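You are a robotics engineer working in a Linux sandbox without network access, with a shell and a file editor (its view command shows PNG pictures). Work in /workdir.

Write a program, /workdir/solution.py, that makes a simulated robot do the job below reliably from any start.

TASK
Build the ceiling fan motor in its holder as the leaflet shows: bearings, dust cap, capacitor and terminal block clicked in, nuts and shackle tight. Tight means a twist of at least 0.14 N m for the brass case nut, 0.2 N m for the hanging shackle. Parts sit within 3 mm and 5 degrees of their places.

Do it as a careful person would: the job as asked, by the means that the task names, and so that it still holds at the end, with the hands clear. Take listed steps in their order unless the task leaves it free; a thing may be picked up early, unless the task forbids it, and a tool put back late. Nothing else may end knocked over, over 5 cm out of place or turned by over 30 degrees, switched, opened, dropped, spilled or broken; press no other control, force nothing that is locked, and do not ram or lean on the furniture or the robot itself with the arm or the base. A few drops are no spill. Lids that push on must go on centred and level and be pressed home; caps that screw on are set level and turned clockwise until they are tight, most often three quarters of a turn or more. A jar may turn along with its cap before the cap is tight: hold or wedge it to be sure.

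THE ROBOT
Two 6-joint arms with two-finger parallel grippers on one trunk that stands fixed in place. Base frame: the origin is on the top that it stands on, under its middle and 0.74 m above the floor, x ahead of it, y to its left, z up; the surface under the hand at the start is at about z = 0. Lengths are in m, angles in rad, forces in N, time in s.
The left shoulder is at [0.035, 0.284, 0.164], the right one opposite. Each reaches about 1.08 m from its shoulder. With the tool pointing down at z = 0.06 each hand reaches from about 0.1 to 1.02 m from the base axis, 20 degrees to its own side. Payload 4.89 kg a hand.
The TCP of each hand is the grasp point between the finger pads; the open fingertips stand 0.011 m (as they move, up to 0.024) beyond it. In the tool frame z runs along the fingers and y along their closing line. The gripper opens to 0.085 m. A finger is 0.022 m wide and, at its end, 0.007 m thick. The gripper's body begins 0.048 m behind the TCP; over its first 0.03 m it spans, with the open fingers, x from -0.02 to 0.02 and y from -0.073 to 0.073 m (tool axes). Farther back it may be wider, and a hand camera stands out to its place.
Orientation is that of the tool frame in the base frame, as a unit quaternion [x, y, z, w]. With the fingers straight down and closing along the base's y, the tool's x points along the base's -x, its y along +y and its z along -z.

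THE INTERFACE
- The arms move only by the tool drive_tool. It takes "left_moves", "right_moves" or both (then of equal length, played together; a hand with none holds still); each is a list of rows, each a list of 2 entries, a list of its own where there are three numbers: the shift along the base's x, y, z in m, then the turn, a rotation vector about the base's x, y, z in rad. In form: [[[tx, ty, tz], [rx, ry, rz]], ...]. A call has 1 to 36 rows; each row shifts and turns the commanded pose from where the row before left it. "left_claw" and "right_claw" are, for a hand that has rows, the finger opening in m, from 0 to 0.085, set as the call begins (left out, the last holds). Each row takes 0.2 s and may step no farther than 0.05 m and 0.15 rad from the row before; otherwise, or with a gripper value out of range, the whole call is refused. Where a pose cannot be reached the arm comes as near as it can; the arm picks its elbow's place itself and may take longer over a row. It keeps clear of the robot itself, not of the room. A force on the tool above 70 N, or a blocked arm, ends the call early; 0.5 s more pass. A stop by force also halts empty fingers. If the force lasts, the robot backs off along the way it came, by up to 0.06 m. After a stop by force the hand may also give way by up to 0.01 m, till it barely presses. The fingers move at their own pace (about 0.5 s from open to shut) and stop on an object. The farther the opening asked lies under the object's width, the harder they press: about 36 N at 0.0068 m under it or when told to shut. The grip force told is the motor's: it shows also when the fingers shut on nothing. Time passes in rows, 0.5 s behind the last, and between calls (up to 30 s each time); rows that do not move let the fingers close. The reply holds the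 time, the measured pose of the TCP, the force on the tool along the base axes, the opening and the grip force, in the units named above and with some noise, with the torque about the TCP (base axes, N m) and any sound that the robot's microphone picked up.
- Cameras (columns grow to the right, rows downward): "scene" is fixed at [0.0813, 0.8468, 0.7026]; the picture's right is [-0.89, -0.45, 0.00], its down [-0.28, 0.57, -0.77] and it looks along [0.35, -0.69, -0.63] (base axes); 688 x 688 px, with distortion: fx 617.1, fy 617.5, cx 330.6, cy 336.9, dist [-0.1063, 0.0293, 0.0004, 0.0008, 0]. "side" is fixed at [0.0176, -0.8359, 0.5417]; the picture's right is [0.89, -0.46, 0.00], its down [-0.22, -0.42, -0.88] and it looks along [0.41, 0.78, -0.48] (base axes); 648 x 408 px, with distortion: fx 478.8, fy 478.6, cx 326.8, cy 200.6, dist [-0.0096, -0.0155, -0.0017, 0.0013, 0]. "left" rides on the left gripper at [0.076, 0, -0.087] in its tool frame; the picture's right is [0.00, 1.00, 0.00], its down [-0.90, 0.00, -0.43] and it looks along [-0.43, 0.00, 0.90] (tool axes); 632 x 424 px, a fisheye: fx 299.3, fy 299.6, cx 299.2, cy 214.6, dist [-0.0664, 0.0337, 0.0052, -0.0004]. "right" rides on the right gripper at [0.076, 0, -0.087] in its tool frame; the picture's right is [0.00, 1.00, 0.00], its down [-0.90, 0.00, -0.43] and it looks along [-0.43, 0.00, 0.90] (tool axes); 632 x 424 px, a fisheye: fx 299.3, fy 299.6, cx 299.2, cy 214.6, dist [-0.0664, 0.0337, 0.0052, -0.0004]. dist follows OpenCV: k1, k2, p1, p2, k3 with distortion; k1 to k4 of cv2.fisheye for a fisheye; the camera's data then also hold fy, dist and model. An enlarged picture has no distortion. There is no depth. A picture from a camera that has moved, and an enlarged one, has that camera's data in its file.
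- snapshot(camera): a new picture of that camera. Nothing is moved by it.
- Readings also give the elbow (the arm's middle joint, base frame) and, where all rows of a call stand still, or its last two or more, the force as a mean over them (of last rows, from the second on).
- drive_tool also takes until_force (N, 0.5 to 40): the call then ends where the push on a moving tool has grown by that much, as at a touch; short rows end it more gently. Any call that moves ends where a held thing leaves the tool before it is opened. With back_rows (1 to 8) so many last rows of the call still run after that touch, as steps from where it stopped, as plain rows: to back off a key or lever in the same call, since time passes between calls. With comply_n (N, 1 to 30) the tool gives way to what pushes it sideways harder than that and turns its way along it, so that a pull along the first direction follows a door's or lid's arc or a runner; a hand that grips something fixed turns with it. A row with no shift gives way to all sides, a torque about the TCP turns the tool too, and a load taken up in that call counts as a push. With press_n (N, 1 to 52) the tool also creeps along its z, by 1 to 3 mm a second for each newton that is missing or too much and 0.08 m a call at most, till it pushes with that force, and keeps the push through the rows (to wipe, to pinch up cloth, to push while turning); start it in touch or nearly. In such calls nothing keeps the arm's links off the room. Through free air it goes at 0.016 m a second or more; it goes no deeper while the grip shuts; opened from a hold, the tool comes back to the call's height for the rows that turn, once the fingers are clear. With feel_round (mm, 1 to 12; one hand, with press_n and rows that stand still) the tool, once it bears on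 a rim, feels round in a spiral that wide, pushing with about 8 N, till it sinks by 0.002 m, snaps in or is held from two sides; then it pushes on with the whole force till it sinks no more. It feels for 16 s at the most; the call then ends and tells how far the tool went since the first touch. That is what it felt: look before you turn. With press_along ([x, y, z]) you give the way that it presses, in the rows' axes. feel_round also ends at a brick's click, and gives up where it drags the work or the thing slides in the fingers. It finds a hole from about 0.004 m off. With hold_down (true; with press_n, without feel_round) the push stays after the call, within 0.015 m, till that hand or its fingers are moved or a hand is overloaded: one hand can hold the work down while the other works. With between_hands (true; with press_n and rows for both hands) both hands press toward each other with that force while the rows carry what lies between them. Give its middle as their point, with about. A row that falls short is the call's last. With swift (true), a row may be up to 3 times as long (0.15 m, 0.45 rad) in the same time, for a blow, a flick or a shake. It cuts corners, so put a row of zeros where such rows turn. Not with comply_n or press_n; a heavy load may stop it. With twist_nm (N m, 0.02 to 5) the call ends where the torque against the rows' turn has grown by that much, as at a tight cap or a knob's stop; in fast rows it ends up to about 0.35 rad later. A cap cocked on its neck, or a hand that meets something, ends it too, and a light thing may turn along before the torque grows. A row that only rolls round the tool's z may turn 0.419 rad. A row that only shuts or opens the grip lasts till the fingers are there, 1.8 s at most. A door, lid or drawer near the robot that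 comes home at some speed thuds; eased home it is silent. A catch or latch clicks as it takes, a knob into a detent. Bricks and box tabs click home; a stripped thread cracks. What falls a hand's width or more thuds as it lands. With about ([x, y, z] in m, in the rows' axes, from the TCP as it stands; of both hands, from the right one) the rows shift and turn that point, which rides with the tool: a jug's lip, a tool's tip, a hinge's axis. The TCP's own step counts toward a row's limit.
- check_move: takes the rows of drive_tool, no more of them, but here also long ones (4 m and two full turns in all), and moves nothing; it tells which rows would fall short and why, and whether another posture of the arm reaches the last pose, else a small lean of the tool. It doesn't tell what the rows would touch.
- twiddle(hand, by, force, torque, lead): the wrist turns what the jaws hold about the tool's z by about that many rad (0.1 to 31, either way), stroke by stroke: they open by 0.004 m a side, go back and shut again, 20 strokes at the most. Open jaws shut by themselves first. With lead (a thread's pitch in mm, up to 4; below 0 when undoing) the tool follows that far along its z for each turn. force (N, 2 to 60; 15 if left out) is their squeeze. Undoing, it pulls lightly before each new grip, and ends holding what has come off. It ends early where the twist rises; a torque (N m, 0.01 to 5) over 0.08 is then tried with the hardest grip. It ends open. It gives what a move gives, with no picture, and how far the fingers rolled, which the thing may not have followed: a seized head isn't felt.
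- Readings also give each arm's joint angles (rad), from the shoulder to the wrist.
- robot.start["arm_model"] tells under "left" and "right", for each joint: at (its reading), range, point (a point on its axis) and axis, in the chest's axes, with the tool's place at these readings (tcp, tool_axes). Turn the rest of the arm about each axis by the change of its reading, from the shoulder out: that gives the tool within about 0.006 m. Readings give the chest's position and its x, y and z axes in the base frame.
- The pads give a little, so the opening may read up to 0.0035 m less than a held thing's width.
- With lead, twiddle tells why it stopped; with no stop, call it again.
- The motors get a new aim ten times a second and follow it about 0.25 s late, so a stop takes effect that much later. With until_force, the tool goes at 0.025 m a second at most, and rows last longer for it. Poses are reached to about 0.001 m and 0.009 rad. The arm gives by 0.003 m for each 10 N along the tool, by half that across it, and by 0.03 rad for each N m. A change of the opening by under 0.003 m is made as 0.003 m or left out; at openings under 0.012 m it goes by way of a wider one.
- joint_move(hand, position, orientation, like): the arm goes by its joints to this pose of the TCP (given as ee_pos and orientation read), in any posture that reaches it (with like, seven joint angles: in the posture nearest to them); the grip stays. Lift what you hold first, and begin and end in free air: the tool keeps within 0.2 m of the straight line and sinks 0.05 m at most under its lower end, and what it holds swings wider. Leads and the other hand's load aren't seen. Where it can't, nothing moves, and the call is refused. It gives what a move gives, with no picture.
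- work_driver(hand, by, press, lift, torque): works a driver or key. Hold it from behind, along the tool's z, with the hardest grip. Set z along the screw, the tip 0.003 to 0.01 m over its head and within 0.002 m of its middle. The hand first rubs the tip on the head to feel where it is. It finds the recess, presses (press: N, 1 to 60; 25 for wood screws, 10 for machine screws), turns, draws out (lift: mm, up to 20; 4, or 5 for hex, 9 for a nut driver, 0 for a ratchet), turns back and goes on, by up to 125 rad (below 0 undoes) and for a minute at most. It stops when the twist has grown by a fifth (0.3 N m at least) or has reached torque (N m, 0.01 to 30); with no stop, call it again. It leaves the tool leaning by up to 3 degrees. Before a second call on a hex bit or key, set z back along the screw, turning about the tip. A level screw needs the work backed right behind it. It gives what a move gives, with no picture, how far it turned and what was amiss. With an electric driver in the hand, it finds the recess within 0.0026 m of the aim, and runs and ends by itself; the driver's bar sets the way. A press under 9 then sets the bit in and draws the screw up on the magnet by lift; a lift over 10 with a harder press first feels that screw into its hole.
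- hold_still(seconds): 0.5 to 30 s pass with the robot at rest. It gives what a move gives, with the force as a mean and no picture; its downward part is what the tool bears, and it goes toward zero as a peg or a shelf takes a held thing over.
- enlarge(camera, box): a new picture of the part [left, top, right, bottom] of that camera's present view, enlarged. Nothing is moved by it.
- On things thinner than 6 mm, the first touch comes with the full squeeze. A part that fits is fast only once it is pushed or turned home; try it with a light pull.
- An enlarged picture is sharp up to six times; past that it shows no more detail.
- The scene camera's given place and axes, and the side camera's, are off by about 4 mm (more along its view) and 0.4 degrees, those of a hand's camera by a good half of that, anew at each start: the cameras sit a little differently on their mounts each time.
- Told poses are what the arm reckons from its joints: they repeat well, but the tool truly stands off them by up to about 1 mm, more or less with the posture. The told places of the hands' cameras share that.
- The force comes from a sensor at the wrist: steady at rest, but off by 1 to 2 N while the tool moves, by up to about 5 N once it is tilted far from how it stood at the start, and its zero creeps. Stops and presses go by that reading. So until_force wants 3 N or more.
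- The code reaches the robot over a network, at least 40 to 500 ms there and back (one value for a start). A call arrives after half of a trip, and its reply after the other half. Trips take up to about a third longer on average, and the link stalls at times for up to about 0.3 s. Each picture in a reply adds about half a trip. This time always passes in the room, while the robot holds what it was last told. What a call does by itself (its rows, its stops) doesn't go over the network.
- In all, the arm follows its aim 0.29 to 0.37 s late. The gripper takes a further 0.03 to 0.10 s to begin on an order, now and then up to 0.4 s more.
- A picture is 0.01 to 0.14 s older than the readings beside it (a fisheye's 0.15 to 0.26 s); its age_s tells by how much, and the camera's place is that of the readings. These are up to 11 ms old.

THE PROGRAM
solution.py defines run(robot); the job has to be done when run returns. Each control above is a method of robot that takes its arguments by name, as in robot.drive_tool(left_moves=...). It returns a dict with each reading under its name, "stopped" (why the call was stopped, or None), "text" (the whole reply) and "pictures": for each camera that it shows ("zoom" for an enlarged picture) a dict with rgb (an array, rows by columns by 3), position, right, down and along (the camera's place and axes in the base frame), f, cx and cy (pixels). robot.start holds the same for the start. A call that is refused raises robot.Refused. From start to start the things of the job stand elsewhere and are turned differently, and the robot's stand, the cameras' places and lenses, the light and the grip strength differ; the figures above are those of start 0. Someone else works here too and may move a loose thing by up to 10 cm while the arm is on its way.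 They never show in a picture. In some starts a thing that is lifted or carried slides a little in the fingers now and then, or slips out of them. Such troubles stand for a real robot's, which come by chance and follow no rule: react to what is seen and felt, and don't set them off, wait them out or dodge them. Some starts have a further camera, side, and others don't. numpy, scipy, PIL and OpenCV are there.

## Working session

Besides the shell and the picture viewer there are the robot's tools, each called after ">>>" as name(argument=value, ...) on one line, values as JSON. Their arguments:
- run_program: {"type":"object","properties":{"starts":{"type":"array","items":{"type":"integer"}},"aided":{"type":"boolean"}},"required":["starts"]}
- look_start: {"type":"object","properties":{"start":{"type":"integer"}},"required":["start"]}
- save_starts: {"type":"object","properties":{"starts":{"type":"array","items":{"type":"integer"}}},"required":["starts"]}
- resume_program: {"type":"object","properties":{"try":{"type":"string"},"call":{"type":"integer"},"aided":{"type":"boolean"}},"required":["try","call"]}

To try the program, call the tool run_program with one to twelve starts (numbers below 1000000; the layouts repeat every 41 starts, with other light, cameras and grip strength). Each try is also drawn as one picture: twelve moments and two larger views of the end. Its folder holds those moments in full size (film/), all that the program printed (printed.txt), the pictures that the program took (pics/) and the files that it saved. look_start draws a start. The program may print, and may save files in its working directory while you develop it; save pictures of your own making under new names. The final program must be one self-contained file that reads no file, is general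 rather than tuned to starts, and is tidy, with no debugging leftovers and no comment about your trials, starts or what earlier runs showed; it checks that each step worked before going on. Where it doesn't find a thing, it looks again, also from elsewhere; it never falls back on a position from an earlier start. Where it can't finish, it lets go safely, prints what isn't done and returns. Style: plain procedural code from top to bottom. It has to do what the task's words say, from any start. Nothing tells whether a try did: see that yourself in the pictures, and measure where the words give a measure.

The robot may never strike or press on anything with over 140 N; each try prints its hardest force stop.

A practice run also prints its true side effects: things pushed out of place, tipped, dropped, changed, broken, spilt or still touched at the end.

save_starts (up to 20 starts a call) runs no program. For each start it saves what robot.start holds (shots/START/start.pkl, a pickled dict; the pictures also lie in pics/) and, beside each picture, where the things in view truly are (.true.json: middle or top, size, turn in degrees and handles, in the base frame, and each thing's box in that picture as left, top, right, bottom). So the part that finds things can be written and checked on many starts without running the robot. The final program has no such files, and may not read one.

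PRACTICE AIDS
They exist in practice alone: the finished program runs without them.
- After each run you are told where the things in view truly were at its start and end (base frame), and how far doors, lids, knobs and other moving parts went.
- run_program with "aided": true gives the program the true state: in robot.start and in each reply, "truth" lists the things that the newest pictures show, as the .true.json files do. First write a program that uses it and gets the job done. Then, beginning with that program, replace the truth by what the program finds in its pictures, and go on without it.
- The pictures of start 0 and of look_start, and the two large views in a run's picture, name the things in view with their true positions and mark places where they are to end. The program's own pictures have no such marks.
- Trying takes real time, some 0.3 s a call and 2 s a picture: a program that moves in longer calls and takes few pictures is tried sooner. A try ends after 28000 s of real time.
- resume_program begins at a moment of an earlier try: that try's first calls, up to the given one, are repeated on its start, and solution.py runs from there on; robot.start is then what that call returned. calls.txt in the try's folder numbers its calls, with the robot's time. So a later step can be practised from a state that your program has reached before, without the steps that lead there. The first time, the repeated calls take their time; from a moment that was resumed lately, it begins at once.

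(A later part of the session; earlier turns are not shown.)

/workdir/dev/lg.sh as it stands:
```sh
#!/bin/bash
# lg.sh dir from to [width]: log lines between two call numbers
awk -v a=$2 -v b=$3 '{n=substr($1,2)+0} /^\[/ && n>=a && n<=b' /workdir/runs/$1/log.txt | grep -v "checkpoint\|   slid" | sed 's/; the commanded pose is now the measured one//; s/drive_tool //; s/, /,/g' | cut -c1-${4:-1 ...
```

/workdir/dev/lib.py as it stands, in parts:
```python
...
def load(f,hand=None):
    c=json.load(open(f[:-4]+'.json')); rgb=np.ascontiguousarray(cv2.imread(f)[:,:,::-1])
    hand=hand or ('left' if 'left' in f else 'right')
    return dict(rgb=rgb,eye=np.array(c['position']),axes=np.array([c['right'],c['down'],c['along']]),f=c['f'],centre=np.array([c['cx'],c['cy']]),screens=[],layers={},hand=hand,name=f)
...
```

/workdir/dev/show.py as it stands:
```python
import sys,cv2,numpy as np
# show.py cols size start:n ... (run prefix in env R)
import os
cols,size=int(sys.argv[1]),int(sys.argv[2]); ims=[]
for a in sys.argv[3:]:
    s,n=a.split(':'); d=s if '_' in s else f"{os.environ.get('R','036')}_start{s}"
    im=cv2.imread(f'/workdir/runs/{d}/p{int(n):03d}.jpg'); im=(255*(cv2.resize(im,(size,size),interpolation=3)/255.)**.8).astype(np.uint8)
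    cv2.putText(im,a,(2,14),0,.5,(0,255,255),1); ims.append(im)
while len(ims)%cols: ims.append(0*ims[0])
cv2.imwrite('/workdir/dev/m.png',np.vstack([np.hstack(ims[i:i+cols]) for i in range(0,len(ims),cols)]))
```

>>> run_program(starts=[4,5,6,8,9,10,11,13,14,15,16,17], aided=true)

```text
start 4: the simulator could not run this start; take another

start 5: the program ran to its end; ended at 3177 s after 1088 calls; force stops 0; side effects: none; picture: runs/039_start5/film.png
truly, at the start (base frame, m): bright rotor ring middle [0.588, 0.284, 0.01], turned -86.0 degrees; rewound stator middle [0.167, -0.17, 0.078], turned 51.0 degrees; brass spacer middle [0.511, -0.494, 0.019], turned -15.0 degrees; small copper-brown cover middle [0.397, 0.121, 0.019], turned -92.0 degrees; case washer middle [0.464, -0.403, 0.021], turned -97.0 degrees; case washer middle [0.459, -0.449, 0.021], turned -97.0 degrees; case washer middle [0.454, -0.495, 0.021], turned -97.0 degrees; blue carrier plate middle [0.243, 0.17, 0.014], turned -60.0 degrees; black rubber sleeve middle [0.515, -0.562, 0.014], turned 108.0 degrees; copper-brown canopy middle [0.168, 0.039, 0.034], turned -7.0 degrees; red-sealed bearing middle [0.328, -0.297, 0.005], turned 105.0 degrees; brass case nut middle [0.25, -0.406, 0.01], turned 52.0 degrees; brass case nut middle [0.276, -0.293, 0.01], turned -178.0 degrees; brass case nut middle [0.576, -0.479, 0.01], turned -152.0 degrees; blue-sealed bearing middle [0.192, -0.514, 0.006], turned 44.0 degrees; steel dust cap middle [0.331, -0.409, 0.006], turned -66.0 degrees
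truly, at the end (base frame, m): bright rotor ring middle [0.364, -0.12, 0.044], turned -37.0 degrees; rewound stator middle [0.364, -0.12, 0.099], turned 164.0 degrees; brass spacer middle [0.364, -0.12, 0.067], turned 162.0 degrees; small copper-brown cover middle [0.364, -0.119, 0.063], turned -91.0 degrees; case washer middle [0.437, -0.121, 0.05], turned -2.0 degrees; case washer middle [0.327, -0.182, 0.05], turned 57.0 degrees; case washer middle [0.329, -0.056, 0.05], turned -59.0 degrees; blue carrier plate middle [0.364, -0.119, 0.108], turned 53.0 degrees; black rubber sleeve middle [0.364, -0.119, 0.136], turned -135.0 degrees; copper-brown canopy middle [0.365, -0.119, 0.129], turned -21.0 degrees; red-sealed bearing middle [0.364, -0.12, 0.026], turned 126.0 degrees; brass case nut middle [0.327, -0.183, 0.065], turned -56.0 degrees; brass case nut middle [0.329, -0.056, 0.065], turned -96.0 degrees; brass case nut middle [0.437, -0.121, 0.065], turned -67.0 degrees; blue-sealed bearing middle [0.192, -0.514, 0.006], turned 44.0 degrees; steel dust cap middle [0.364, -0.119, 0.083], turned -59.0 degrees

start 6: the simulator could not run this start; take another

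start 8: the program ran to its end; ended at 2341 s after 902 calls; force stops 0; side effects: none; picture: runs/039_start8/film.png
truly, at the start (base frame, m): bright rotor ring middle [0.42, 0.26, 0.01], turned 85.0 degrees; rewound stator middle [0.44, -0.299, 0.082], turned -84.0 degrees; brass spacer middle [0.243, -0.432, 0.007], turned 81.0 degrees; small copper-brown cover middle [0.419, 0.087, 0.019], turned -98.0 degrees; case washer middle [0.434, -0.407, 0.021], turned -88.0 degrees; case washer middle [0.435, -0.453, 0.021], turned -88.0 degrees; case washer middle [0.437, -0.499, 0.021], turned -88.0 degrees; blue carrier plate middle [0.241, 0.164, 0.014], turned -105.0 degrees; black rubber sleeve middle [0.183, -0.376, 0.026], turned -85.0 degrees; copper-brown canopy middle [0.193, 0.022, 0.034], turned 139.0 degrees; red-sealed bearing middle [0.181, -0.173, 0.005], turned -40.0 degrees; brass case nut middle [0.482, -0.212, 0.01], turned -7.0 degrees; brass case nut middle [0.216, -0.092, 0.014], turned -11.0 degrees; brass case nut middle [0.225, -0.246, 0.01], turned -167.0 degrees; blue-sealed bearing middle [0.193, -0.081, 0.006], turned 57.0 degrees; steel dust cap middle [0.182, -0.396, 0.006], turned -106.0 degrees
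truly, at the end (base frame, m): bright rotor ring middle [0.364, -0.12, 0.044], turned 136.0 degrees; rewound stator middle [0.365, -0.12, 0.099], turned -47.0 degrees; brass spacer middle [0.365, -0.12, 0.067], turned 4.0 degrees; small copper-brown cover middle [0.365, -0.12, 0.063], turned 149.0 degrees; case washer middle [0.437, -0.121, 0.05], turned 158.0 degrees; case washer middle [0.327, -0.183, 0.05], turned 63.0 degrees; case washer middle [0.329, -0.057, 0.05], turned -58.0 degrees; blue carrier plate middle [0.365, -0.121, 0.108], turned -87.0 degrees; black rubber sleeve middle [0.365, -0.121, 0.135], turned -89.0 degrees; copper-brown canopy middle [0.364, -0.121, 0.128], turned -111.0 degrees; red-sealed bearing middle [0.364, -0.12, 0.026], turned 153.0 degrees; brass case nut middle [0.327, -0.183, 0.065], turned 72.0 degrees; brass case nut middle [0.329, -0.056, 0.065], turned -119.0 degrees; brass case nut middle [0.437, -0.121, 0.065], turned -43.0 degrees; blue-sealed bearing middle [0.365, -0.12, 0.08], turned -51.0 degrees; steel dust cap middle [0.365, -0.12, 0.082], turned -106.0 degrees

start 9: the simulator could not run this start; take another

start 10: the program ran to its end; ended at 3337 s after 1078 calls; force stops 0; side effects: none; picture: runs/039_start10/film.png
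truly, at the start (base frame, m): bright rotor ring middle [0.545, 0.374, 0.01], turned 106.0 degrees; rewound stator middle [0.383, -0.182, 0.082], turned -85.0 degrees; brass spacer middle [0.194, -0.153, 0.007], turned 0.0 degrees; small copper-brown cover middle [0.355, 0.215, 0.019], turned -95.0 degrees; case washer middle [0.374, -0.307, 0.021], turned -92.0 degrees; case washer middle [0.373, -0.353, 0.021], turned -92.0 degrees; case washer middle [0.371, -0.399, 0.021], turned -92.0 degrees; blue carrier plate middle [0.155, 0.188, 0.014], turned 12.0 degrees; black rubber sleeve middle [0.196, -0.187, 0.014], turned -88.0 degrees; copper-brown canopy middle [0.148, -0.03, 0.034], turned -58.0 degrees; red-sealed bearing middle [0.374, -0.494, 0.005], turned 126.0 degrees; brass case nut middle [0.144, -0.148, 0.022], turned 40.0 degrees; brass case nut middle [0.453, -0.361, 0.01], turned -25.0 degrees; brass case nut middle [0.286, -0.25, 0.01], turned 125.0 degrees; blue-sealed bearing middle [0.568, -0.282, 0.006], turned -151.0 degrees; steel dust cap middle [0.127, -0.154, 0.006], turned -139.0 degrees
truly, at the end (base frame, m): bright rotor ring middle [0.315, -0.02, 0.044], turned 173.0 degrees; rewound stator middle [0.315, -0.021, 0.099], turned 35.0 degrees; brass spacer middle [0.315, -0.02, 0.067], turned 138.0 degrees; small copper-brown cover middle [0.315, -0.021, 0.063], turned -91.0 degrees; case washer middle [0.388, -0.022, 0.05], turned -176.0 degrees; case washer middle [0.277, -0.082, 0.05], turned 70.0 degrees; case washer middle [0.28, 0.044, 0.05], turned -54.0 degrees; blue carrier plate middle [0.315, -0.021, 0.108], turned 20.0 degrees; black rubber sleeve middle [0.315, -0.021, 0.135], turned -87.0 degrees; copper-brown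 canopy middle [0.314, -0.021, 0.128], turned 46.0 degrees; red-sealed bearing middle [0.315, -0.02, 0.026], turned -40.0 degrees; brass case nut middle [0.279, 0.044, 0.065], turned 158.0 degrees; brass case nut middle [0.277, -0.083, 0.065], turned -148.0 degrees; brass case nut middle [0.388, -0.022, 0.065], turned 149.0 degrees; steel dust cap middle [0.315, -0.021, 0.083], turned -92.0 degrees; white can capacitor middle [0.338, -0.012, 0.118], turned -5.0 degrees

start 11: the simulator could not run this start; take another

start 13: the simulator could not run this start; take another

start 14: the simulator could not run this start; take another

start 15: the program ran to its end; ended at 2909 s after 1032 calls; force stops 0; side effects: none; picture: runs/039_start15/film.png
truly, at the start (base frame, m): bright rotor ring middle [0.391, 0.263, 0.01], turned 93.0 degrees; rewound stator middle [0.461, -0.311, 0.082], turned -86.0 degrees; brass spacer middle [0.414, -0.561, 0.007], turned -86.0 degrees; small copper-brown cover middle [0.431, 0.071, 0.019], turned -88.0 degrees; case washer middle [0.438, -0.409, 0.021], turned -90.0 degrees; case washer middle [0.438, -0.455, 0.021], turned -90.0 degrees; case washer middle [0.438, -0.501, 0.021], turned -90.0 degrees; blue carrier plate middle [0.243, 0.142, 0.014], turned -40.0 degrees; black rubber sleeve middle [0.562, -0.42, 0.014], turned -84.0 degrees; copper-brown canopy middle [0.214, 0.021, 0.034], turned 0.0 degrees; red-sealed bearing middle [0.2, -0.154, 0.005], turned -56.0 degrees; brass case nut middle [0.207, -0.157, 0.02], turned -170.0 degrees; brass case nut middle [0.507, -0.201, 0.01], turned -87.0 degrees; brass case nut middle [0.218, -0.207, 0.01], turned 82.0 degrees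; blue-sealed bearing middle [0.133, -0.301, 0.006], turned 175.0 degrees; steel dust cap middle [0.26, -0.399, 0.006], turned 8.0 degrees
truly, at the end (base frame, m): bright rotor ring middle [0.366, -0.121, 0.044], turned 99.0 degrees; rewound stator middle [0.366, -0.121, 0.099], turned -50.0 degrees; brass spacer middle [0.366, -0.121, 0.067], turned 10.0 degrees; small copper-brown cover middle [0.366, -0.121, 0.063], turned 150.0 degrees; case washer middle [0.439, -0.121, 0.05], turned -144.0 degrees; case washer middle [0.33, -0.184, 0.05], turned 50.0 degrees; case washer middle [0.33, -0.058, 0.05], turned 129.0 degrees; blue carrier plate middle [0.366, -0.121, 0.108], turned -125.0 degrees; black rubber sleeve middle [0.366, -0.121, 0.136], turned 131.0 degrees; copper-brown canopy middle [0.366, -0.122, 0.129], turned 34.0 degrees; red-sealed bearing middle [0.366, -0.121, 0.026], turned 2.0 degrees; brass case nut middle [0.439, -0.121, 0.065], turned 34.0 degrees; brass case nut middle [0.329, -0.058, 0.065], turned -174.0 degrees; brass case nut middle [0.33, -0.184, 0.065], turned -46.0 degrees; steel dust cap middle [0.366, -0.121, 0.082], turned -36.0 degrees; white can capacitor middle [0.352, -0.142, 0.118], turned -157.0 degrees

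start 16: the program ran to its end; ended at 2938 s after 1048 calls; force stops 0; side effects: none; picture: runs/039_start16/film.png
truly, at the start (base frame, m): bright rotor ring middle [0.526, 0.368, 0.01], turned -166.0 degrees; rewound stator middle [0.418, -0.186, 0.082], turned -79.0 degrees; brass spacer middle [0.553, -0.357, 0.007], turned -38.0 degrees; small copper-brown cover middle [0.44, 0.18, 0.019], turned -90.0 degrees; case washer middle [0.407, -0.306, 0.021], turned -92.0 degrees; case washer middle [0.406, -0.352, 0.021], turned -92.0 degrees; case washer middle [0.404, -0.398, 0.021], turned -92.0 degrees; blue carrier plate middle [0.185, 0.302, 0.014], turned -133.0 degrees; black rubber sleeve middle [0.317, -0.492, 0.014], turned -126.0 degrees; copper-brown canopy middle [0.172, 0.099, 0.034], turned 167.0 degrees; red-sealed bearing middle [0.453, -0.493, 0.005], turned 32.0 degrees; brass case nut middle [0.244, -0.066, 0.01], turned 153.0 degrees; brass case nut middle [0.313, -0.153, 0.01], turned 159.0 degrees; brass case nut middle [0.197, -0.126, 0.01], turned 20.0 degrees; blue-sealed bearing middle [0.191, -0.22, 0.006], turned -22.0 degrees; steel dust cap middle [0.238, -0.458, 0.006], turned 150.0 degrees
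truly, at the end (base frame, m): bright rotor ring middle [0.365, -0.02, 0.044], turned -131.0 degrees; rewound stator middle [0.365, -0.02, 0.099], turned 10.0 degrees; brass spacer middle [0.365, -0.02, 0.067], turned 34.0 degrees; small copper-brown cover middle [0.365, -0.02, 0.063], turned 28.0 degrees; case washer middle [0.438, -0.022, 0.05], turned -174.0 degrees; case washer middle [0.327, -0.082, 0.05], turned 56.0 degrees; case washer middle [0.33, 0.045, 0.05], turned -64.0 degrees; blue carrier plate middle [0.365, -0.02, 0.108], turned -141.0 degrees; black rubber sleeve middle [0.365, -0.02, 0.135], turned -106.0 degrees; copper-brown canopy middle [0.364, -0.021, 0.128], turned -178.0 degrees; red-sealed bearing middle [0.365, -0.02, 0.026], turned -167.0 degrees; brass case nut middle [0.33, 0.044, 0.065], turned -166.0 degrees; brass case nut middle [0.438, -0.021, 0.065], turned -59.0 degrees; brass case nut middle [0.327, -0.082, 0.065], turned 76.0 degrees; blue-sealed bearing middle [0.365, -0.02, 0.08], turned 36.0 degrees; steel dust cap middle [0.365, -0.02, 0.083], turned 172.0 degrees

start 17: the program ran to its end; ended at 2350 s after 908 calls; force stops 0; side effects: none; picture: runs/039_start17/film.png
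truly, at the start (base frame, m): bright rotor ring middle [0.631, 0.383, 0.01], turned -170.0 degrees; rewound stator middle [0.187, -0.143, 0.078], turned -131.0 degrees; brass spacer middle [0.313, -0.237, 0.007], turned -4.0 degrees; small copper-brown cover middle [0.393, 0.228, 0.019], turned -83.0 degrees; case washer middle [0.438, -0.259, 0.021], turned -90.0 degrees; case washer middle [0.438, -0.305, 0.021], turned -90.0 degrees; case washer middle [0.438, -0.351, 0.021], turned -90.0 degrees; blue carrier plate middle [0.214, 0.345, 0.014], turned 172.0 degrees; black rubber sleeve middle [0.5, -0.408, 0.009], turned 2.0 degrees; copper-brown canopy middle [0.193, 0.166, 0.034], turned -34.0 degrees; red-sealed bearing middle [0.314, -0.12, 0.005], turned -158.0 degrees; brass case nut middle [0.525, -0.321, 0.01], turned 49.0 degrees; brass case nut middle [0.477, -0.078, 0.01], turned 70.0 degrees; brass case nut middle [0.275, -0.314, 0.01], turned -145.0 degrees; blue-sealed bearing middle [0.262, -0.366, 0.006], turned 78.0 degrees; steel dust cap middle [0.156, -0.312, 0.006], turned 153.0 degrees
truly, at the end (base frame, m): bright rotor ring middle [0.365, 0.03, 0.044], turned 93.0 degrees; rewound stator middle [0.366, 0.03, 0.099], turned -48.0 degrees; brass spacer middle [0.366, 0.03, 0.067], turned -7.0 degrees; small copper-brown cover middle [0.365, 0.03, 0.063], turned 28.0 degrees; case washer middle [0.438, 0.029, 0.05], turned -154.0 degrees; case washer middle [0.328, -0.032, 0.05], turned -144.0 degrees; case washer middle [0.33, 0.094, 0.05], turned -61.0 degrees; blue carrier plate middle [0.366, 0.03, 0.108], turned 116.0 degrees; black rubber sleeve middle [0.366, 0.03, 0.135], turned -74.0 degrees; copper-brown canopy middle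 [0.365, 0.03, 0.129], turned -123.0 degrees; red-sealed bearing middle [0.365, 0.03, 0.026], turned 50.0 degrees; brass case nut middle [0.438, 0.029, 0.065], turned -32.0 degrees; brass case nut middle [0.328, -0.032, 0.065], turned 72.0 degrees; brass case nut middle [0.33, 0.094, 0.065], turned -129.0 degrees; blue-sealed bearing middle [0.365, 0.03, 0.08], turned 62.0 degrees; steel dust cap middle [0.365, 0.03, 0.083], turned 129.0 degrees
```

```bash
cd /workdir; ls -d runs/039*; for s in 4 6 9 11 13 14; do echo == $s; tail -2 runs/039_start$s/log.txt | cut -c1-200; done; dmesg 2>/dev/null | tail -5; free -m
```

```text
runs/039_start10
runs/039_start11
runs/039_start13
runs/039_start14
runs/039_start15
runs/039_start16
runs/039_start17
runs/039_start4
runs/039_start5
runs/039_start6
runs/039_start8
runs/039_start9
== 4
[52 120s] survey lacks ['nut']
[52 120s] == checkpoint survey real 1999s cpu 186s
== 6
[50 126s] survey lacks []
[50 126s] == checkpoint survey real 2005s cpu 181s
== 9
[50 122s] survey lacks []
[50 122s] == checkpoint survey real 174s cpu 25s
== 11
[50 132s] survey lacks []
[50 132s] == checkpoint survey real 2000s cpu 181s
== 13
== 14
               total        used        free      shared  buff/cache   available
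Mem:            3984         381        2963          13         878        3603
Swap:              0           0           0tail: cannot open 'runs/039_start13/log.txt' for reading: No such file or directory
tail: cannot open 'runs/039_start14/log.txt' for reading: No such file or directory
```

```bash
cd /workdir && for s in 5 8 10 15 16 17 4 6 9 11 13 14; do echo == $s; grep -h "TROUBLE\|GAVE\|BUG\|FATAL\|lacks\|unfitted\|NOT THERE" runs/039_start$s/log.txt | cut -c1-170; done
```

```text
== 5
[50 154s] survey lacks ['blue bearing']
[708 2034s] GAVE UP blue bearing the blue bearing cannot be found
[952 2667s] TROUBLE the shackle has left the fingers
[963 2702s] inspect shackle -> NOT THERE p237 0.58 [365.0, -120.1, 190.1] moved 0.0 tilt 0.0 
[991 2800s] inspect shackle -> NOT THERE p248 0.27 [199.3, -513.4, 27.4] moved 0.0 tilt 0.6 
[1039 2994s] inspect shackle -> NOT THERE p266 0.25 [198.9, -513.7, 27.4] moved 0.0 tilt 0.4 
[1063 3059s] inspect shackle -> NOT THERE p277 0.29 [199.1, -513.4, 27.4] moved 0.0 tilt 0.0 
[1086 3154s] GAVE UP shackle the shackle cannot be found
[1086 3154s] unfitted ['blue bearing', 'shackle']
== 8
[50 117s] survey lacks []
[900 2330s] unfitted []
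== 10
[50 175s] survey lacks ['red bearing', 'blue bearing']
[181 616s] TROUBLE the fingers met something at the spacer
[193 643s] TROUBLE the fingers met something at the spacer
[205 672s] TROUBLE the fingers met something at the spacer
[499 1582s] TROUBLE the fingers have no room at the nut
[917 2872s] inspect sleeve -> NOT THERE p234 0.52 [196.3, -188.3, 13.5] moved 0.0 tilt 0.5 true-est [-52.3, -56.7, 0.5]
[1076 3324s] unfitted []
== 15
[50 152s] survey lacks []
[399 1046s] TROUBLE the nut has left the fingers
[906 2378s] TROUBLE the shackle has left the fingers
[916 2405s] inspect shackle -> NOT THERE p213 0.58 [366.3, -119.6, 190.3] moved 0.0 tilt 1.2 
[1030 2888s] GAVE UP shackle the shackle cannot be found
[1030 2888s] unfitted ['shackle']
== 16
[50 129s] survey lacks []
[66 222s] TROUBLE the right hand stopped on its way: stopped in row 5 (right hand): the held thing left the tool; the commanded pose is now the measured one
[173 486s] TROUBLE the left hand stopped on its way: stopped in row 7 (left hand): the held thing left the tool; the commanded pose is now the measured one
[404 1128s] TROUBLE the nut has been moved
[409 1136s] inspect nut -> NOT THERE p109 0.73 [243.9, -66.0, 9.8] moved 0.0 tilt 90.0 true-est [-46.9, -60.0, 0.2]
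[787 2166s] TROUBLE the sleeve has left the fingers
[871 2370s] TROUBLE the right hand stopped on its way: stopped in row 4 (right hand): the held thing left the tool; the commanded pose is now the measured one
[962 2624s] TROUBLE the shackle does not sit in its place
[977 2663s] TROUBLE the shaft cannot be made out
[999 2723s] inspect shackle -> NOT THERE p236 0.32 [569.6, -251.3, 16.2] moved 0.0 tilt 90.0 
[1025 2820s] inspect shackle -> NOT THERE p247 0.3 [568.8, -244.2, 16.2] moved 0.0 tilt 90.0 
[1046 2914s] GAVE UP shackle the shackle cannot be found
[1046 2914s] unfitted ['shackle']
== 17
[50 120s] survey lacks []
[375 998s] TROUBLE the nut has been moved
[379 1006s] inspect nut -> NOT THERE p102 0.77 [274.3, -313.5, 9.8] moved 0.0 tilt 90.0 true-est [67.7, 57.5, 0.2]
[498 1326s] TROUBLE the right hand stopped on its way: stopped in row 6 (right hand): the held thing left the tool; the commanded pose is now the measured one
[799 2049s] inspect shackle -> NOT THERE p193 0.48 [369.1, -392.2, 13.2] moved 0.0 tilt 90.1 
[906 2339s] unfitted []
== 4
[2 4s] TROUBLE the left hand stopped on its way: stopped in row 5 (left hand): the force on the tool passed its limit at 70 N (the readings are from after the stop); the 
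[3 5s] TROUBLE the left hand stopped on its way: stopped in row 4 (left hand): the force on the tool passed its limit at 70 N (the readings are from after the stop); the 
[52 120s] survey lacks ['nut']
== 6
[50 126s] survey lacks []
== 9
[50 122s] survey lacks []
== 11
[50 132s] survey lacks []
== 13
== 14grep: runs/039_start13/log.txt: No such file or directory
grep: runs/039_start14/log.txt: No such file or directory
```

```bash
cd /workdir && head -8 runs/039_start4/log.txt | cut -c1-520; ls runs/039_start4 | head -5; python3 - <<'EOF'
import pickle
for s in (4,5,6,9,10,8):
    d=pickle.load(open(f'/workdir/shots/{s}/start.pkl','rb'))
    print(s,d['left_ee_pos'],d['left_joint angles'],d['right_ee_pos'],d['right_joint angles'],list(d['pictures']),d['chest position'])
EOF
```

```text
[2 4s]    drive_tool {} -> ['stops so far: 1, the hardest at 70 N', 'stopped in row 5 (left hand): the force on the tool passed its limit at 70 N (the readings are from after the stop); the commanded pose is now the measured one'] [654.1, 188.3, 309.7] F [0.3, -0.3, 0.6] M [0.02, 0.08, 0.01] w 0.0851
[2 4s] TROUBLE the left hand stopped on its way: stopped in row 5 (left hand): the force on the tool passed its limit at 70 N (the readings are from after the stop); the commanded pose is now the measured one
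[2 4s] == checkpoint recovered real 3s cpu 1s
[3 5s]    drive_tool {} -> ['stops so far: 2, the hardest at 70 N', 'stopped in row 4 (left hand): the force on the tool passed its limit at 70 N (the readings are from after the stop); the commanded pose is now the measured one'] [655.8, 258.2, 319.1] F [-0.2, 0.0, 0.6] M [-0.02, 0.02, -0.02] w 0.0851
[3 5s] TROUBLE the left hand stopped on its way: stopped in row 4 (left hand): the force on the tool passed its limit at 70 N (the readings are from after the stop); the commanded pose is now the measured one
[3 5s] == checkpoint recovered real 3s cpu 1s
[52 120s] things [('case', 0.79, [315.3, -70.9, 37.2]), ('holder', 0, [315.3, -70.9, 19.5]), ('cover', 0.86, [383.1, 137.0, 18.1]), ('canopy', 0.75, [143.9, 86.2, 35.0]), ('stator', 0.6, [407.3, -245.6, 81.6]), ('rotor ring', 0.9, [533.3, 331.4, 10.1]), ('carrier plate', 0.84, [244.8, 228.2, 13.9]), ('dust cap', 0.96, [184.0, -77.3, 5.9]), ('blue bearing', 0.92, [264.7, -379.9, 5.5]), ('red bearing', 0.92, [437.4, -77.0, 5.0]), ('tray', 0.69, [370.6, -393.7, 10.4]), ('stand', 0, [407.5, -245.7, 9.5]), ('washer', 0.
[52 120s] survey lacks ['nut']
log.txt
p001.jpg
p001.pkl
p002.jpg
p002.pkl
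4 [0.6354, 0.082, 0.2949] [0.33, 0.391, 0.0, 1.23, 1.623, 1.571, 0.328] [0.5652, -0.4551, 0.3616] [-0.337, -0.009, 0.0, 1.541, 1.532, 1.571, -0.339] ['scene', 'right', 'left', 'side'] [-0.0002, 0.0, 0.1641]
5 [0.4749, 0.0052, 0.2745] [0.555, 0.201, 0.0, 1.534, 1.735, 1.571, 0.555] [0.5308, -0.4051, 0.3432] [-0.257, -0.096, 0.0, 1.672, 1.576, 1.573, -0.258] ['scene', 'right', 'left', 'side'] [-0.0001, 0.0001, 0.1639]
6 [0.5608, 0.015, 0.3444] [0.471, 0.332, 0.0, 1.187, 1.518, 1.571, 0.471] [0.2231, -0.9122, 0.3173] [-1.513, 0.023, 0.0, 1.623, 1.646, 1.571, -1.513] ['scene', 'right', 'left', 'side'] [-0.0, 0.0001, 0.1639]
9 [0.5437, 0.1387, 0.351] [0.284, 0.12, 0.0, 1.433, 1.553, 1.571, 0.284] [0.493, -0.2669, 0.2974] [0.044, -0.117, 0.0, 1.806, 1.689, 1.569, 0.042] ['scene', 'right', 'left', 'side'] [0.0001, 0.0, 0.164]
10 [0.5342, 0.172, 0.269] [0.229, 0.079, 0.0, 1.688, 1.768, 1.571, 0.229] [0.5625, -0.2295, 0.3542] [0.11, 0.068, 0.0, 1.484, 1.55, 1.571, 0.11] ['scene', 'right', 'left', 'side'] [0.0001, -0.0001, 0.164]
8 [0.5449, 0.1364, 0.3303] [0.29, 0.126, 0.0, 1.48, 1.606, 1.573, 0.29] [0.2322, -0.7463, 0.3103] [-1.457, -0.356, 0.0, 1.953, 1.597, 1.571, -1.457] ['scene', 'right', 'left', 'side'] [0.0001, -0.0, 0.164]
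```

View /workdir/shots/4/pics/000_scene.png

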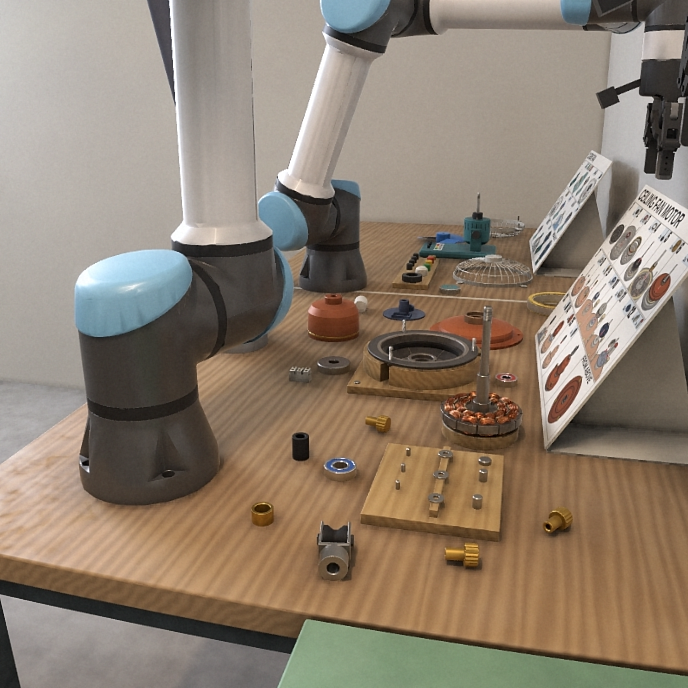

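```bash
cd /workdir && dev/lg.sh 039_start5 925 965 190 | cut -c1-200; echo; dev/lg.sh 039_start15 890 910 190 | cut -c1-200;  echo; dev/lg.sh 039_start16 925 965 190 | cut -c1-200
```

```text
[925 2583s] rolled 2.6 twist 0.01 32.8 [ 2.4 -6.  -2.7]
[929 2597s] rolled 5.75 twist 0.035 35.6 [ 7.4 -9.2  1.4]
[933 2609s] rolled 8.89 twist 0.037 34.4 [ 3.5 -7.2  0.4]
[937 2623s] rolled 12.03 twist 0.02 33.5 [ 4.7 -8.9  0.1]
[941 2634s] rolled 15.17 twist 0.032 33.5 [ 4.5 -8.5  0.2]
[945 2646s] rolled 18.32 twist 0.022 34.0 [ 4.3 -7.6  0.4]
[949 2659s]    {'twist_nm': 0.14,'left_claw': 0.0} -> ['heard: pop'] [365.2,-119.4,217.6] F [10.4,-12.7,0.3] M [-0.02,-0.32,0.08] w 0.024
[949 2659s] rolled 21.46 twist 0.061 24.0 [ 10.4 -12.7   0.3]
[952 2667s] TROUBLE the shackle has left the fingers
[959 2696s] sight shackle p235 0.25 [0.3,0.1,-0.1] [0.0,-0.0,-0.4]
[959 2696s] second look gone
[963 2702s] inspect shackle -> NOT THERE p237 0.58 [365.0,-120.1,190.1] moved 0.0 tilt 0.0 

[890 2321s] slid to 168.9 [-1.1 -0.1 -2.5]
[890 2321s] window 2.700000000000001 2.800000000000001
[893 2339s] canopy touch -2.2
[894 2342s]    {'press_n': 35,'press_along': [0,0,-1],'hold_down': True} -> [] [373.1,-71.5,165.1] F [-6.4,5.6,34.1] M [-0.65,-0.18,0.69] w 0.0124
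[895 2346s]    {'twist_nm': 0.14,'right_claw': 0.0} -> ['heard: pop'] [366.4,-118.5,220.4] F [-4.6,-2.0,-6.0] M [0.03,-0.31,0.01] w 0.024
[895 2346s] rolled 2.8 twist 0.0 24.0 [-4.6 -2.  -6. ]
[899 2359s] rolled 5.92 twist -0.005 23.6 [-3.9  0.5 -0.1]
[903 2371s] rolled 9.08 twist 0.013 33.7 [-6.6 -6.2  5.6]
[906 2378s] TROUBLE the shackle has left the fingers

[928 2541s] rolled 15.27 twist 0.016 32.6 [-0.4  3.1  0.1]
[932 2551s] rolled 18.41 twist -0.003 32.6 [-0.6  1.5  0. ]
[936 2563s] rolled 21.56 twist 0.039 32.6 [0.8 4.4 0.7]
[940 2573s]    {'twist_nm': 0.14,'right_claw': 0.0} -> ['stopped in row 7 (right hand): the torque grew by the amount asked'] [363.9,-18.7,218.1] F [-1.3,0.3,0.3] M [0.1,-0.14,-0.11] w 0.032
[940 2573s] rolled 22.28 twist 0.1 32.6 [-1.3  0.3  0.3]
[941 2576s] rolled 22.53 twist 0.059 32.6 [-2.7  2.4  3.8]
[942 2579s] rolled 22.79 twist 0.049 32.6 [-2.5  1.7  0.1]
[943 2582s] rolled 23.04 twist 0.009 32.6 [-3.   2.7  0.3]
[944 2586s] rolled 24.69 twist 0.089 32.6 [-1.   0.8  0.4]
[948 2595s]    {'twist_nm': 0.3,'right_claw': 0.0} -> ['stopped in row 7 (right hand): the torque grew by the amount asked'] [364.9,-18.5,217.8] F [-2.9,-0.1,0.2] M [0.07,-0.21,0.0] w 0.0333
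[948 2595s] rolled 24.87 twist 0.3 33.3 [-2.9 -0.1  0.2]
[949 2598s] rolled 25.12 twist 0.088 33.3 [-1.1 -1.3  0.3]
[950 2601s] rolled 25.36 twist 0.218 33.3 [-0.6  0.4  0.1]
[951 2604s] rolled 25.61 twist 0.098 34.0 [-0.5  0.   0.3]
[952 2607s] rolled 25.85 twist 0.258 34.0 [-3.7 -0.8  0.5]
[953 2610s] rolled 26.09 twist 0.328 34.0 [-5.  -1.2  0.5]
[955 2614s]    {} -> ['stopped in row 3 (left hand): the held thing left the tool'] [372.1,27.2,178.7] F [-1.4,-0.4,1.6] M [0.28,-0.17,0.15] w 0.0116
[962 2624s] sight shackle p220 0.36 [-3.3,-0.3,-1.0] [0.2,-0.2,12.5]
[962 2624s] TROUBLE the shackle does not sit in its place
```

```bash
cd /workdir && grep -n "in hand\|sight" runs/039_start15/log.txt | tail -5 | cut -c1-150; grep "in hand" runs/039_start5/log.txt | tail -1 | cut -c1-150; grep "in hand" runs/039_start16/log.txt | tail -1 | cut -c1-150; R=039 python3 dev/show.py 3 400 5:235 5:236 15:210 15:211 16:220 16:221
```

```text
441:[853 2226s] in hand p200 0.49 0.51 1 [0.2, 0.1, 0.1] [0.0, -0.0, -0.1]
449:[869 2268s] in hand p204 0.51 0.53 1 [0.5, 0.4, 0.4] [-0.0, -0.0, -0.0]
455:[881 2296s] sight shaft p207 0.8 [0.4, -0.1, -0.2] [-0.1, -0.1, -0.2]
458:[888 2315s] in hand p210 0.02 0.14 0 [0.4, -0.3, 0.3] [0.0, 0.0, -0.1]
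471:[912 2399s] sight shackle p211 0.22 [0.1, 0.2, 0.1] [0.9, 0.8, -0.6]
[918 2551s] in hand p234 0.51 0.56 1 [-0.4, 0.2, -0.2] [0.2, 0.0, -0.1]
[904 2459s] in hand p219 0.44 0.45 1 [0.1, 0.2, 0.0] [-0.1, 0.0, 0.0]
```

View /workdir/dev/m.png

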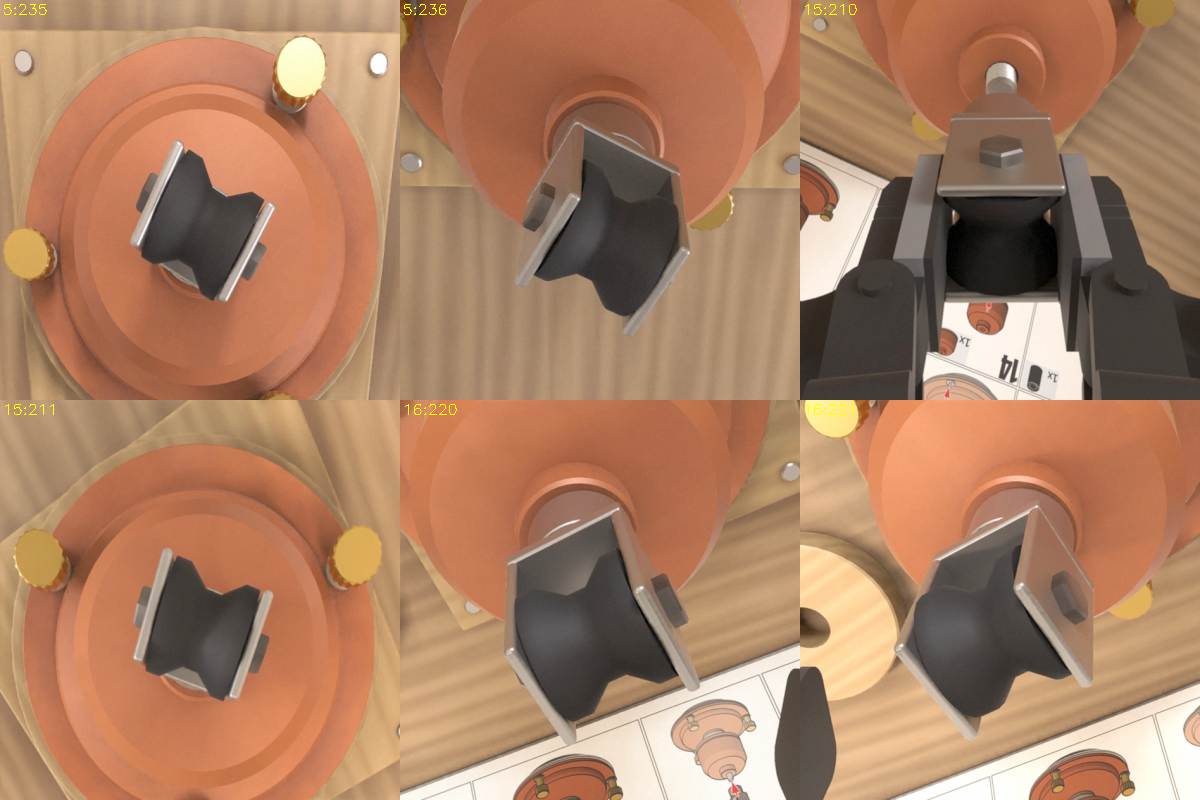

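```bash
cd /workdir && grep -h -o "heard: [^']*" runs/03[5-9]_start*/log.txt | sort | uniq -c; grep "pop" runs/03[3-9]_start*/log.txt | cut -c1-220; dev/lg.sh 039_start15 856 890 190 | cut -c1-180; for s in 8 10 17; do echo == $s; awk '/located shackle/{p=1} p' runs/039_start$s/log.txt | grep "rolled\|in hand\|sight shackle\|gripped" | cut -c1-110 | awk '{$1="";$2=""; printf "%s;", $0}' | sed 's/ rolled//g; s/twist//g'; echo; done
```

```text
      5 heard: pop
     53 heard: snap
      4 heard: thud
runs/036_start1/log.txt:[695 1666s]    drive_tool {} -> ['heard: pop', 'stops so far: 2, the hardest at 71 N', 'stopped in row 24 (right hand): the force on the tool passed its limit at 71 N (the readings are from after 
runs/036_start12/log.txt:[828 1996s]    drive_tool {'left_claw': 0.014} -> ['heard: pop'] [347.8, -23.9, 176.4] F [2.8, 9.5, 1.6] M [0.24, 0.1, 0.15] w 0.0157
runs/036_start3/log.txt:[884 2076s]    drive_tool {'twist_nm': 0.14, 'right_claw': 0.0} -> ['heard: pop'] [365.1, -19.2, 217.3] F [7.2, 6.1, 0.3] M [-0.04, -0.39, 0.05] w 0.024
runs/039_start15/log.txt:[895 2346s]    drive_tool {'twist_nm': 0.14, 'right_claw': 0.0} -> ['heard: pop'] [366.4, -118.5, 220.4] F [-4.6, -2.0, -6.0] M [0.03, -0.31, 0.01] w 0.024
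runs/039_start5/log.txt:[949 2659s]    drive_tool {'twist_nm': 0.14, 'left_claw': 0.0} -> ['heard: pop'] [365.2, -119.4, 217.6] F [10.4, -12.7, 0.3] M [-0.02, -0.32, 0.08] w 0.024
[861 2244s] inspect shackle -> shackle p201 0.64 [606.1,-425.4,13.3] moved 1.2 tilt 90.0 
[861 2244s] located shackle 201 0.64 [606.1,-425.4,13.3] 90.0
[861 2244s] move shackle ['right',0,60] 0.96 [605.0,-425.0,0.0]
[863 2252s] hover shackle p203 [0.57 0.57] here [-0.3,0.5,0.1] [0.0,-0.1,-0.2] best [-0.9,0.5,0.1]
[866 2260s] gripped [-0.4,0.4,0.5] width 32.8 32.4 31.7 [-1.3 -0.6 -0.3]
[869 2268s] in hand p204 0.51 0.53 1 [0.5,0.4,0.4] [-0.0,-0.0,-0.0]
[871 2274s] set down 1.0
[877 2283s] inspect shackle -> shackle p205 0.58 [604.5,-425.7,27.4] moved 0.8 tilt 0.0 
[877 2283s] located shackle 205 0.58 [604.5,-425.7,27.4] 0.0
[877 2283s] plan ['right',0,0] 1.02 120.0
[881 2296s] sight shaft p207 0.8 [0.4,-0.1,-0.2] [-0.1,-0.1,-0.2]
[883 2302s] hover shackle p209 [0.68 0.68] here [0.1,0.7,0.0] [-0.0,-0.1,-0.4] best [0.1,0.8,-0.0]
[885 2308s] gripped [0.3,-0.3,-0.3] width 24.0 26.6 31.3 [-0.8  0.3  0.6]
[888 2315s] in hand p210 0.02 0.14 0 [0.4,-0.3,0.3] [0.0,0.0,-0.1]
[890 2321s] slid to 168.9 [-1.1 -0.1 -2.5]
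[890 2321s] window 2.700000000000001 2.800000000000001
== 8
  gripped [0.0, -0.6, 0.2] width 32.7 32.4 42.2 [ 0.3 -0.7 1.7];  in hand p202 0.48 0.46 1 [-0.4, 0.1, -0.2] [-0.0, 0.0, 0.1];  gripped [0.4, -0.2, -0.3] width 24.1 26.6 41.8 [0.8 0.5 1.2];  in hand p208 0.37 0.38 0 [0.1, 0.0, 0.1] [-0.1, 0.0, -0.1];  2.8  0.0 24.1 [ 0.9 1.8 -2.7];  5.95  0.005 24.1 [2.4 5.8 1.2];  9.09  0.02 24.1 [1.3 5.1 1. ];  12.23  0.003 24.1 [1.7 4.8 1.3];  15.37  0.014 24.1 [2.6 5.7 1.3];  18.51  0.013 24.1 [1.5 2.8 1.2];  21.52  0.1 24.1 [1. 3.2 1.2];  21.65  0.044 24.1 [2.5 7.3 1.3];  21.9  0.064 24.1 [-1.5 3.3 1.1];  22.15  0.174 24.1 [-2.2 3.4 1.1];  22.4  0.084 24.1 [-2.1 4.5 0.7];  22.65  0.074 24.1 [-2.5 4.8 1.2];  22.9  0.084 24.1 [-2.5 5.4 1.2];  23.15  0.094 24.1 [-2.1 5.9 0.9];  23.4  0.214 24.1 [-1.9 5.8 0.8];  23.65  0.094 24.1 [-1.2 7.1 1.4];  23.9  0.084 24.1 [-0.4 5.8 0.9];  24.16  0.064 24.1 [1.1 5.7 0.9];  24.41  0.074 24.1 [2. 8. 0.7];  24.66  0.104 24.1 [1.5 5.5 1.4];  24.79  0.074 24.1 [1.6 4.7 1.1];  25.04  0.103 24.1 [-1.7 1.6 1.3];  25.29  0.123 24.1 [-0.4 3.2 1. ];  25.53  0.313 24.1 [-3.4 2.7 0.9];  sight shackle p209 0.62 [0.9, -0.6, -1.3] [-0.1, 0.4, 7.8];
== 10
  gripped [0.0, 0.0, -0.4] width 32.7 32.4 39.6 [-0.7 -1.4 -0.7];  in hand p256 0.5 0.49 1 [0.1, 0.0, 0.1] [0.0, -0.0, -0.1];  gripped [-0.5, 0.5, -0.1] width 32.7 32.4 40.0 [-1.6 -0.5 -0.8];  in hand p260 0.6 0.55 1 [-0.0, 0.3, -0.0] [0.0, -0.0, 0.0];  gripped [0.2, -0.6, -0.0] width 32.7 32.4 39.7 [-1.2 0.1 0.1];  in hand p266 0.44 0.54 1 [-0.1, 0.5, -0.1] [0.1, 0.0, 0.0];  2.6  0.02 32.7 [-1. -0.4 -3.6];  5.73  0.005 32.7 [ 0.2 0.3 -1.2];  8.87  -0.003 32.7 [-0.1 0.7 -0.9];  12.01  -0.005 32.7 [-0.4 1. -0.2];  15.15  -0.016 32.7 [-0.7 -0.6 -1.4];  18.29  0.005 32.7 [-0.7 -0.5 -0.6];  21.43  -0.006 32.7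 [-1. -0.8 -0.9];  22.96  0.1 32.7 [-2. -0.7 -0.8];  23.2  0.084 32.7 [-0.2 -0.4 -0.4];  23.45  0.084 32.7 [ 1. 2.2 -1.1];  23.7  0.074 32.7 [ 0.6 0.7 -0.4];  23.94  0.054 32.7 [-0.9 -0.5 -1.1];  24.19  0.084 32.7 [-0.3 1. -4.1];  24.43  0.094 32.7 [-1.3 -0.4 -4.8];  24.59  0.104 32.7 [-1.1 -0.6 -4.8];  24.84  0.103 32.7 [-0.5 -1.1 -0.8];  25.08  0.113 32.7 [-0.5 -0.4 -0.5];  25.33  0.133 32.7 [-2.1 0.1 -1. ];  25.48  0.3 32.7 [-1.1 0.5 -1.6];  sight shackle p267 0.64 [0.2, 0.2, -0.2] [-0.2, 0.3, 4.6];
== 17
  gripped [0.0, 0.2, -0.3] width 54.0 54.9 32.8 [ 0.2 -0.4 0.4];  in hand p199 0.34 0.36 1 [-0.2, -0.2, -0.1] [-0.1, 0.0, 0.2];  gripped [-0.2, -0.1, 0.2] width 32.8 32.4 33.1 [-1.2 -1.6 1.1];  in hand p203 0.59 0.6 1 [0.3, -0.0, 0.3] [-0.0, -0.0, 0.0];  gripped [0.0, -0.2, 0.4] width 32.8 32.4 32.4 [0.6 0. 0.2];  in hand p209 0.45 0.45 1 [-0.2, -0.2, -0.1] [0.0, 0.0, 0.1];  2.6  0.01 32.8 [ 0. 1.5 -4. ];  5.75  0.03 32.8 [ 2.2 3.1 -0.1];  8.89  -0.023 32.8 [1.3 0.9 0.2];  12.03  -0.045 32.8 [ 1.4 1.9 -0.1];  15.17  -0.01 32.8 [ 1.5 1.6 -0.7];  18.31  -0.042 32.8 [1.6 1.5 0.5];  21.44  0.1 32.8 [ 0.7 1.9 -0.3];  21.7  0.04 32.8 [-0.3 0.2 2.8];  21.95  0.06 32.8 [ 0.6 -0.2 0. ];  22.2  0.07 32.8 [-0.7 2.5 -0.4];  23.44  0.1 32.8 [-0.8 2.6 0.2];  23.68  0.06 33.2 [1. 3.8 0. ];  23.93  0.08 32.8 [1.2 2. 0.1];  24.18  0.09 33.2 [ 0.6 2.7 -0.4];  24.42  0.08 33.2 [ 0.2 1.5 -0.2];  24.59  0.09 33.2 [2. 2.2 0.2];  24.77  0.3 33.2 [ 0.3 -0.3 -0.3];  24.87  0.3 33.2 [-0.2 -0.8 -0.6];  sight shackle p210 0.61 [0.2, -0.1, 0.3] [-0.1, 0.2, 9.6];
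```

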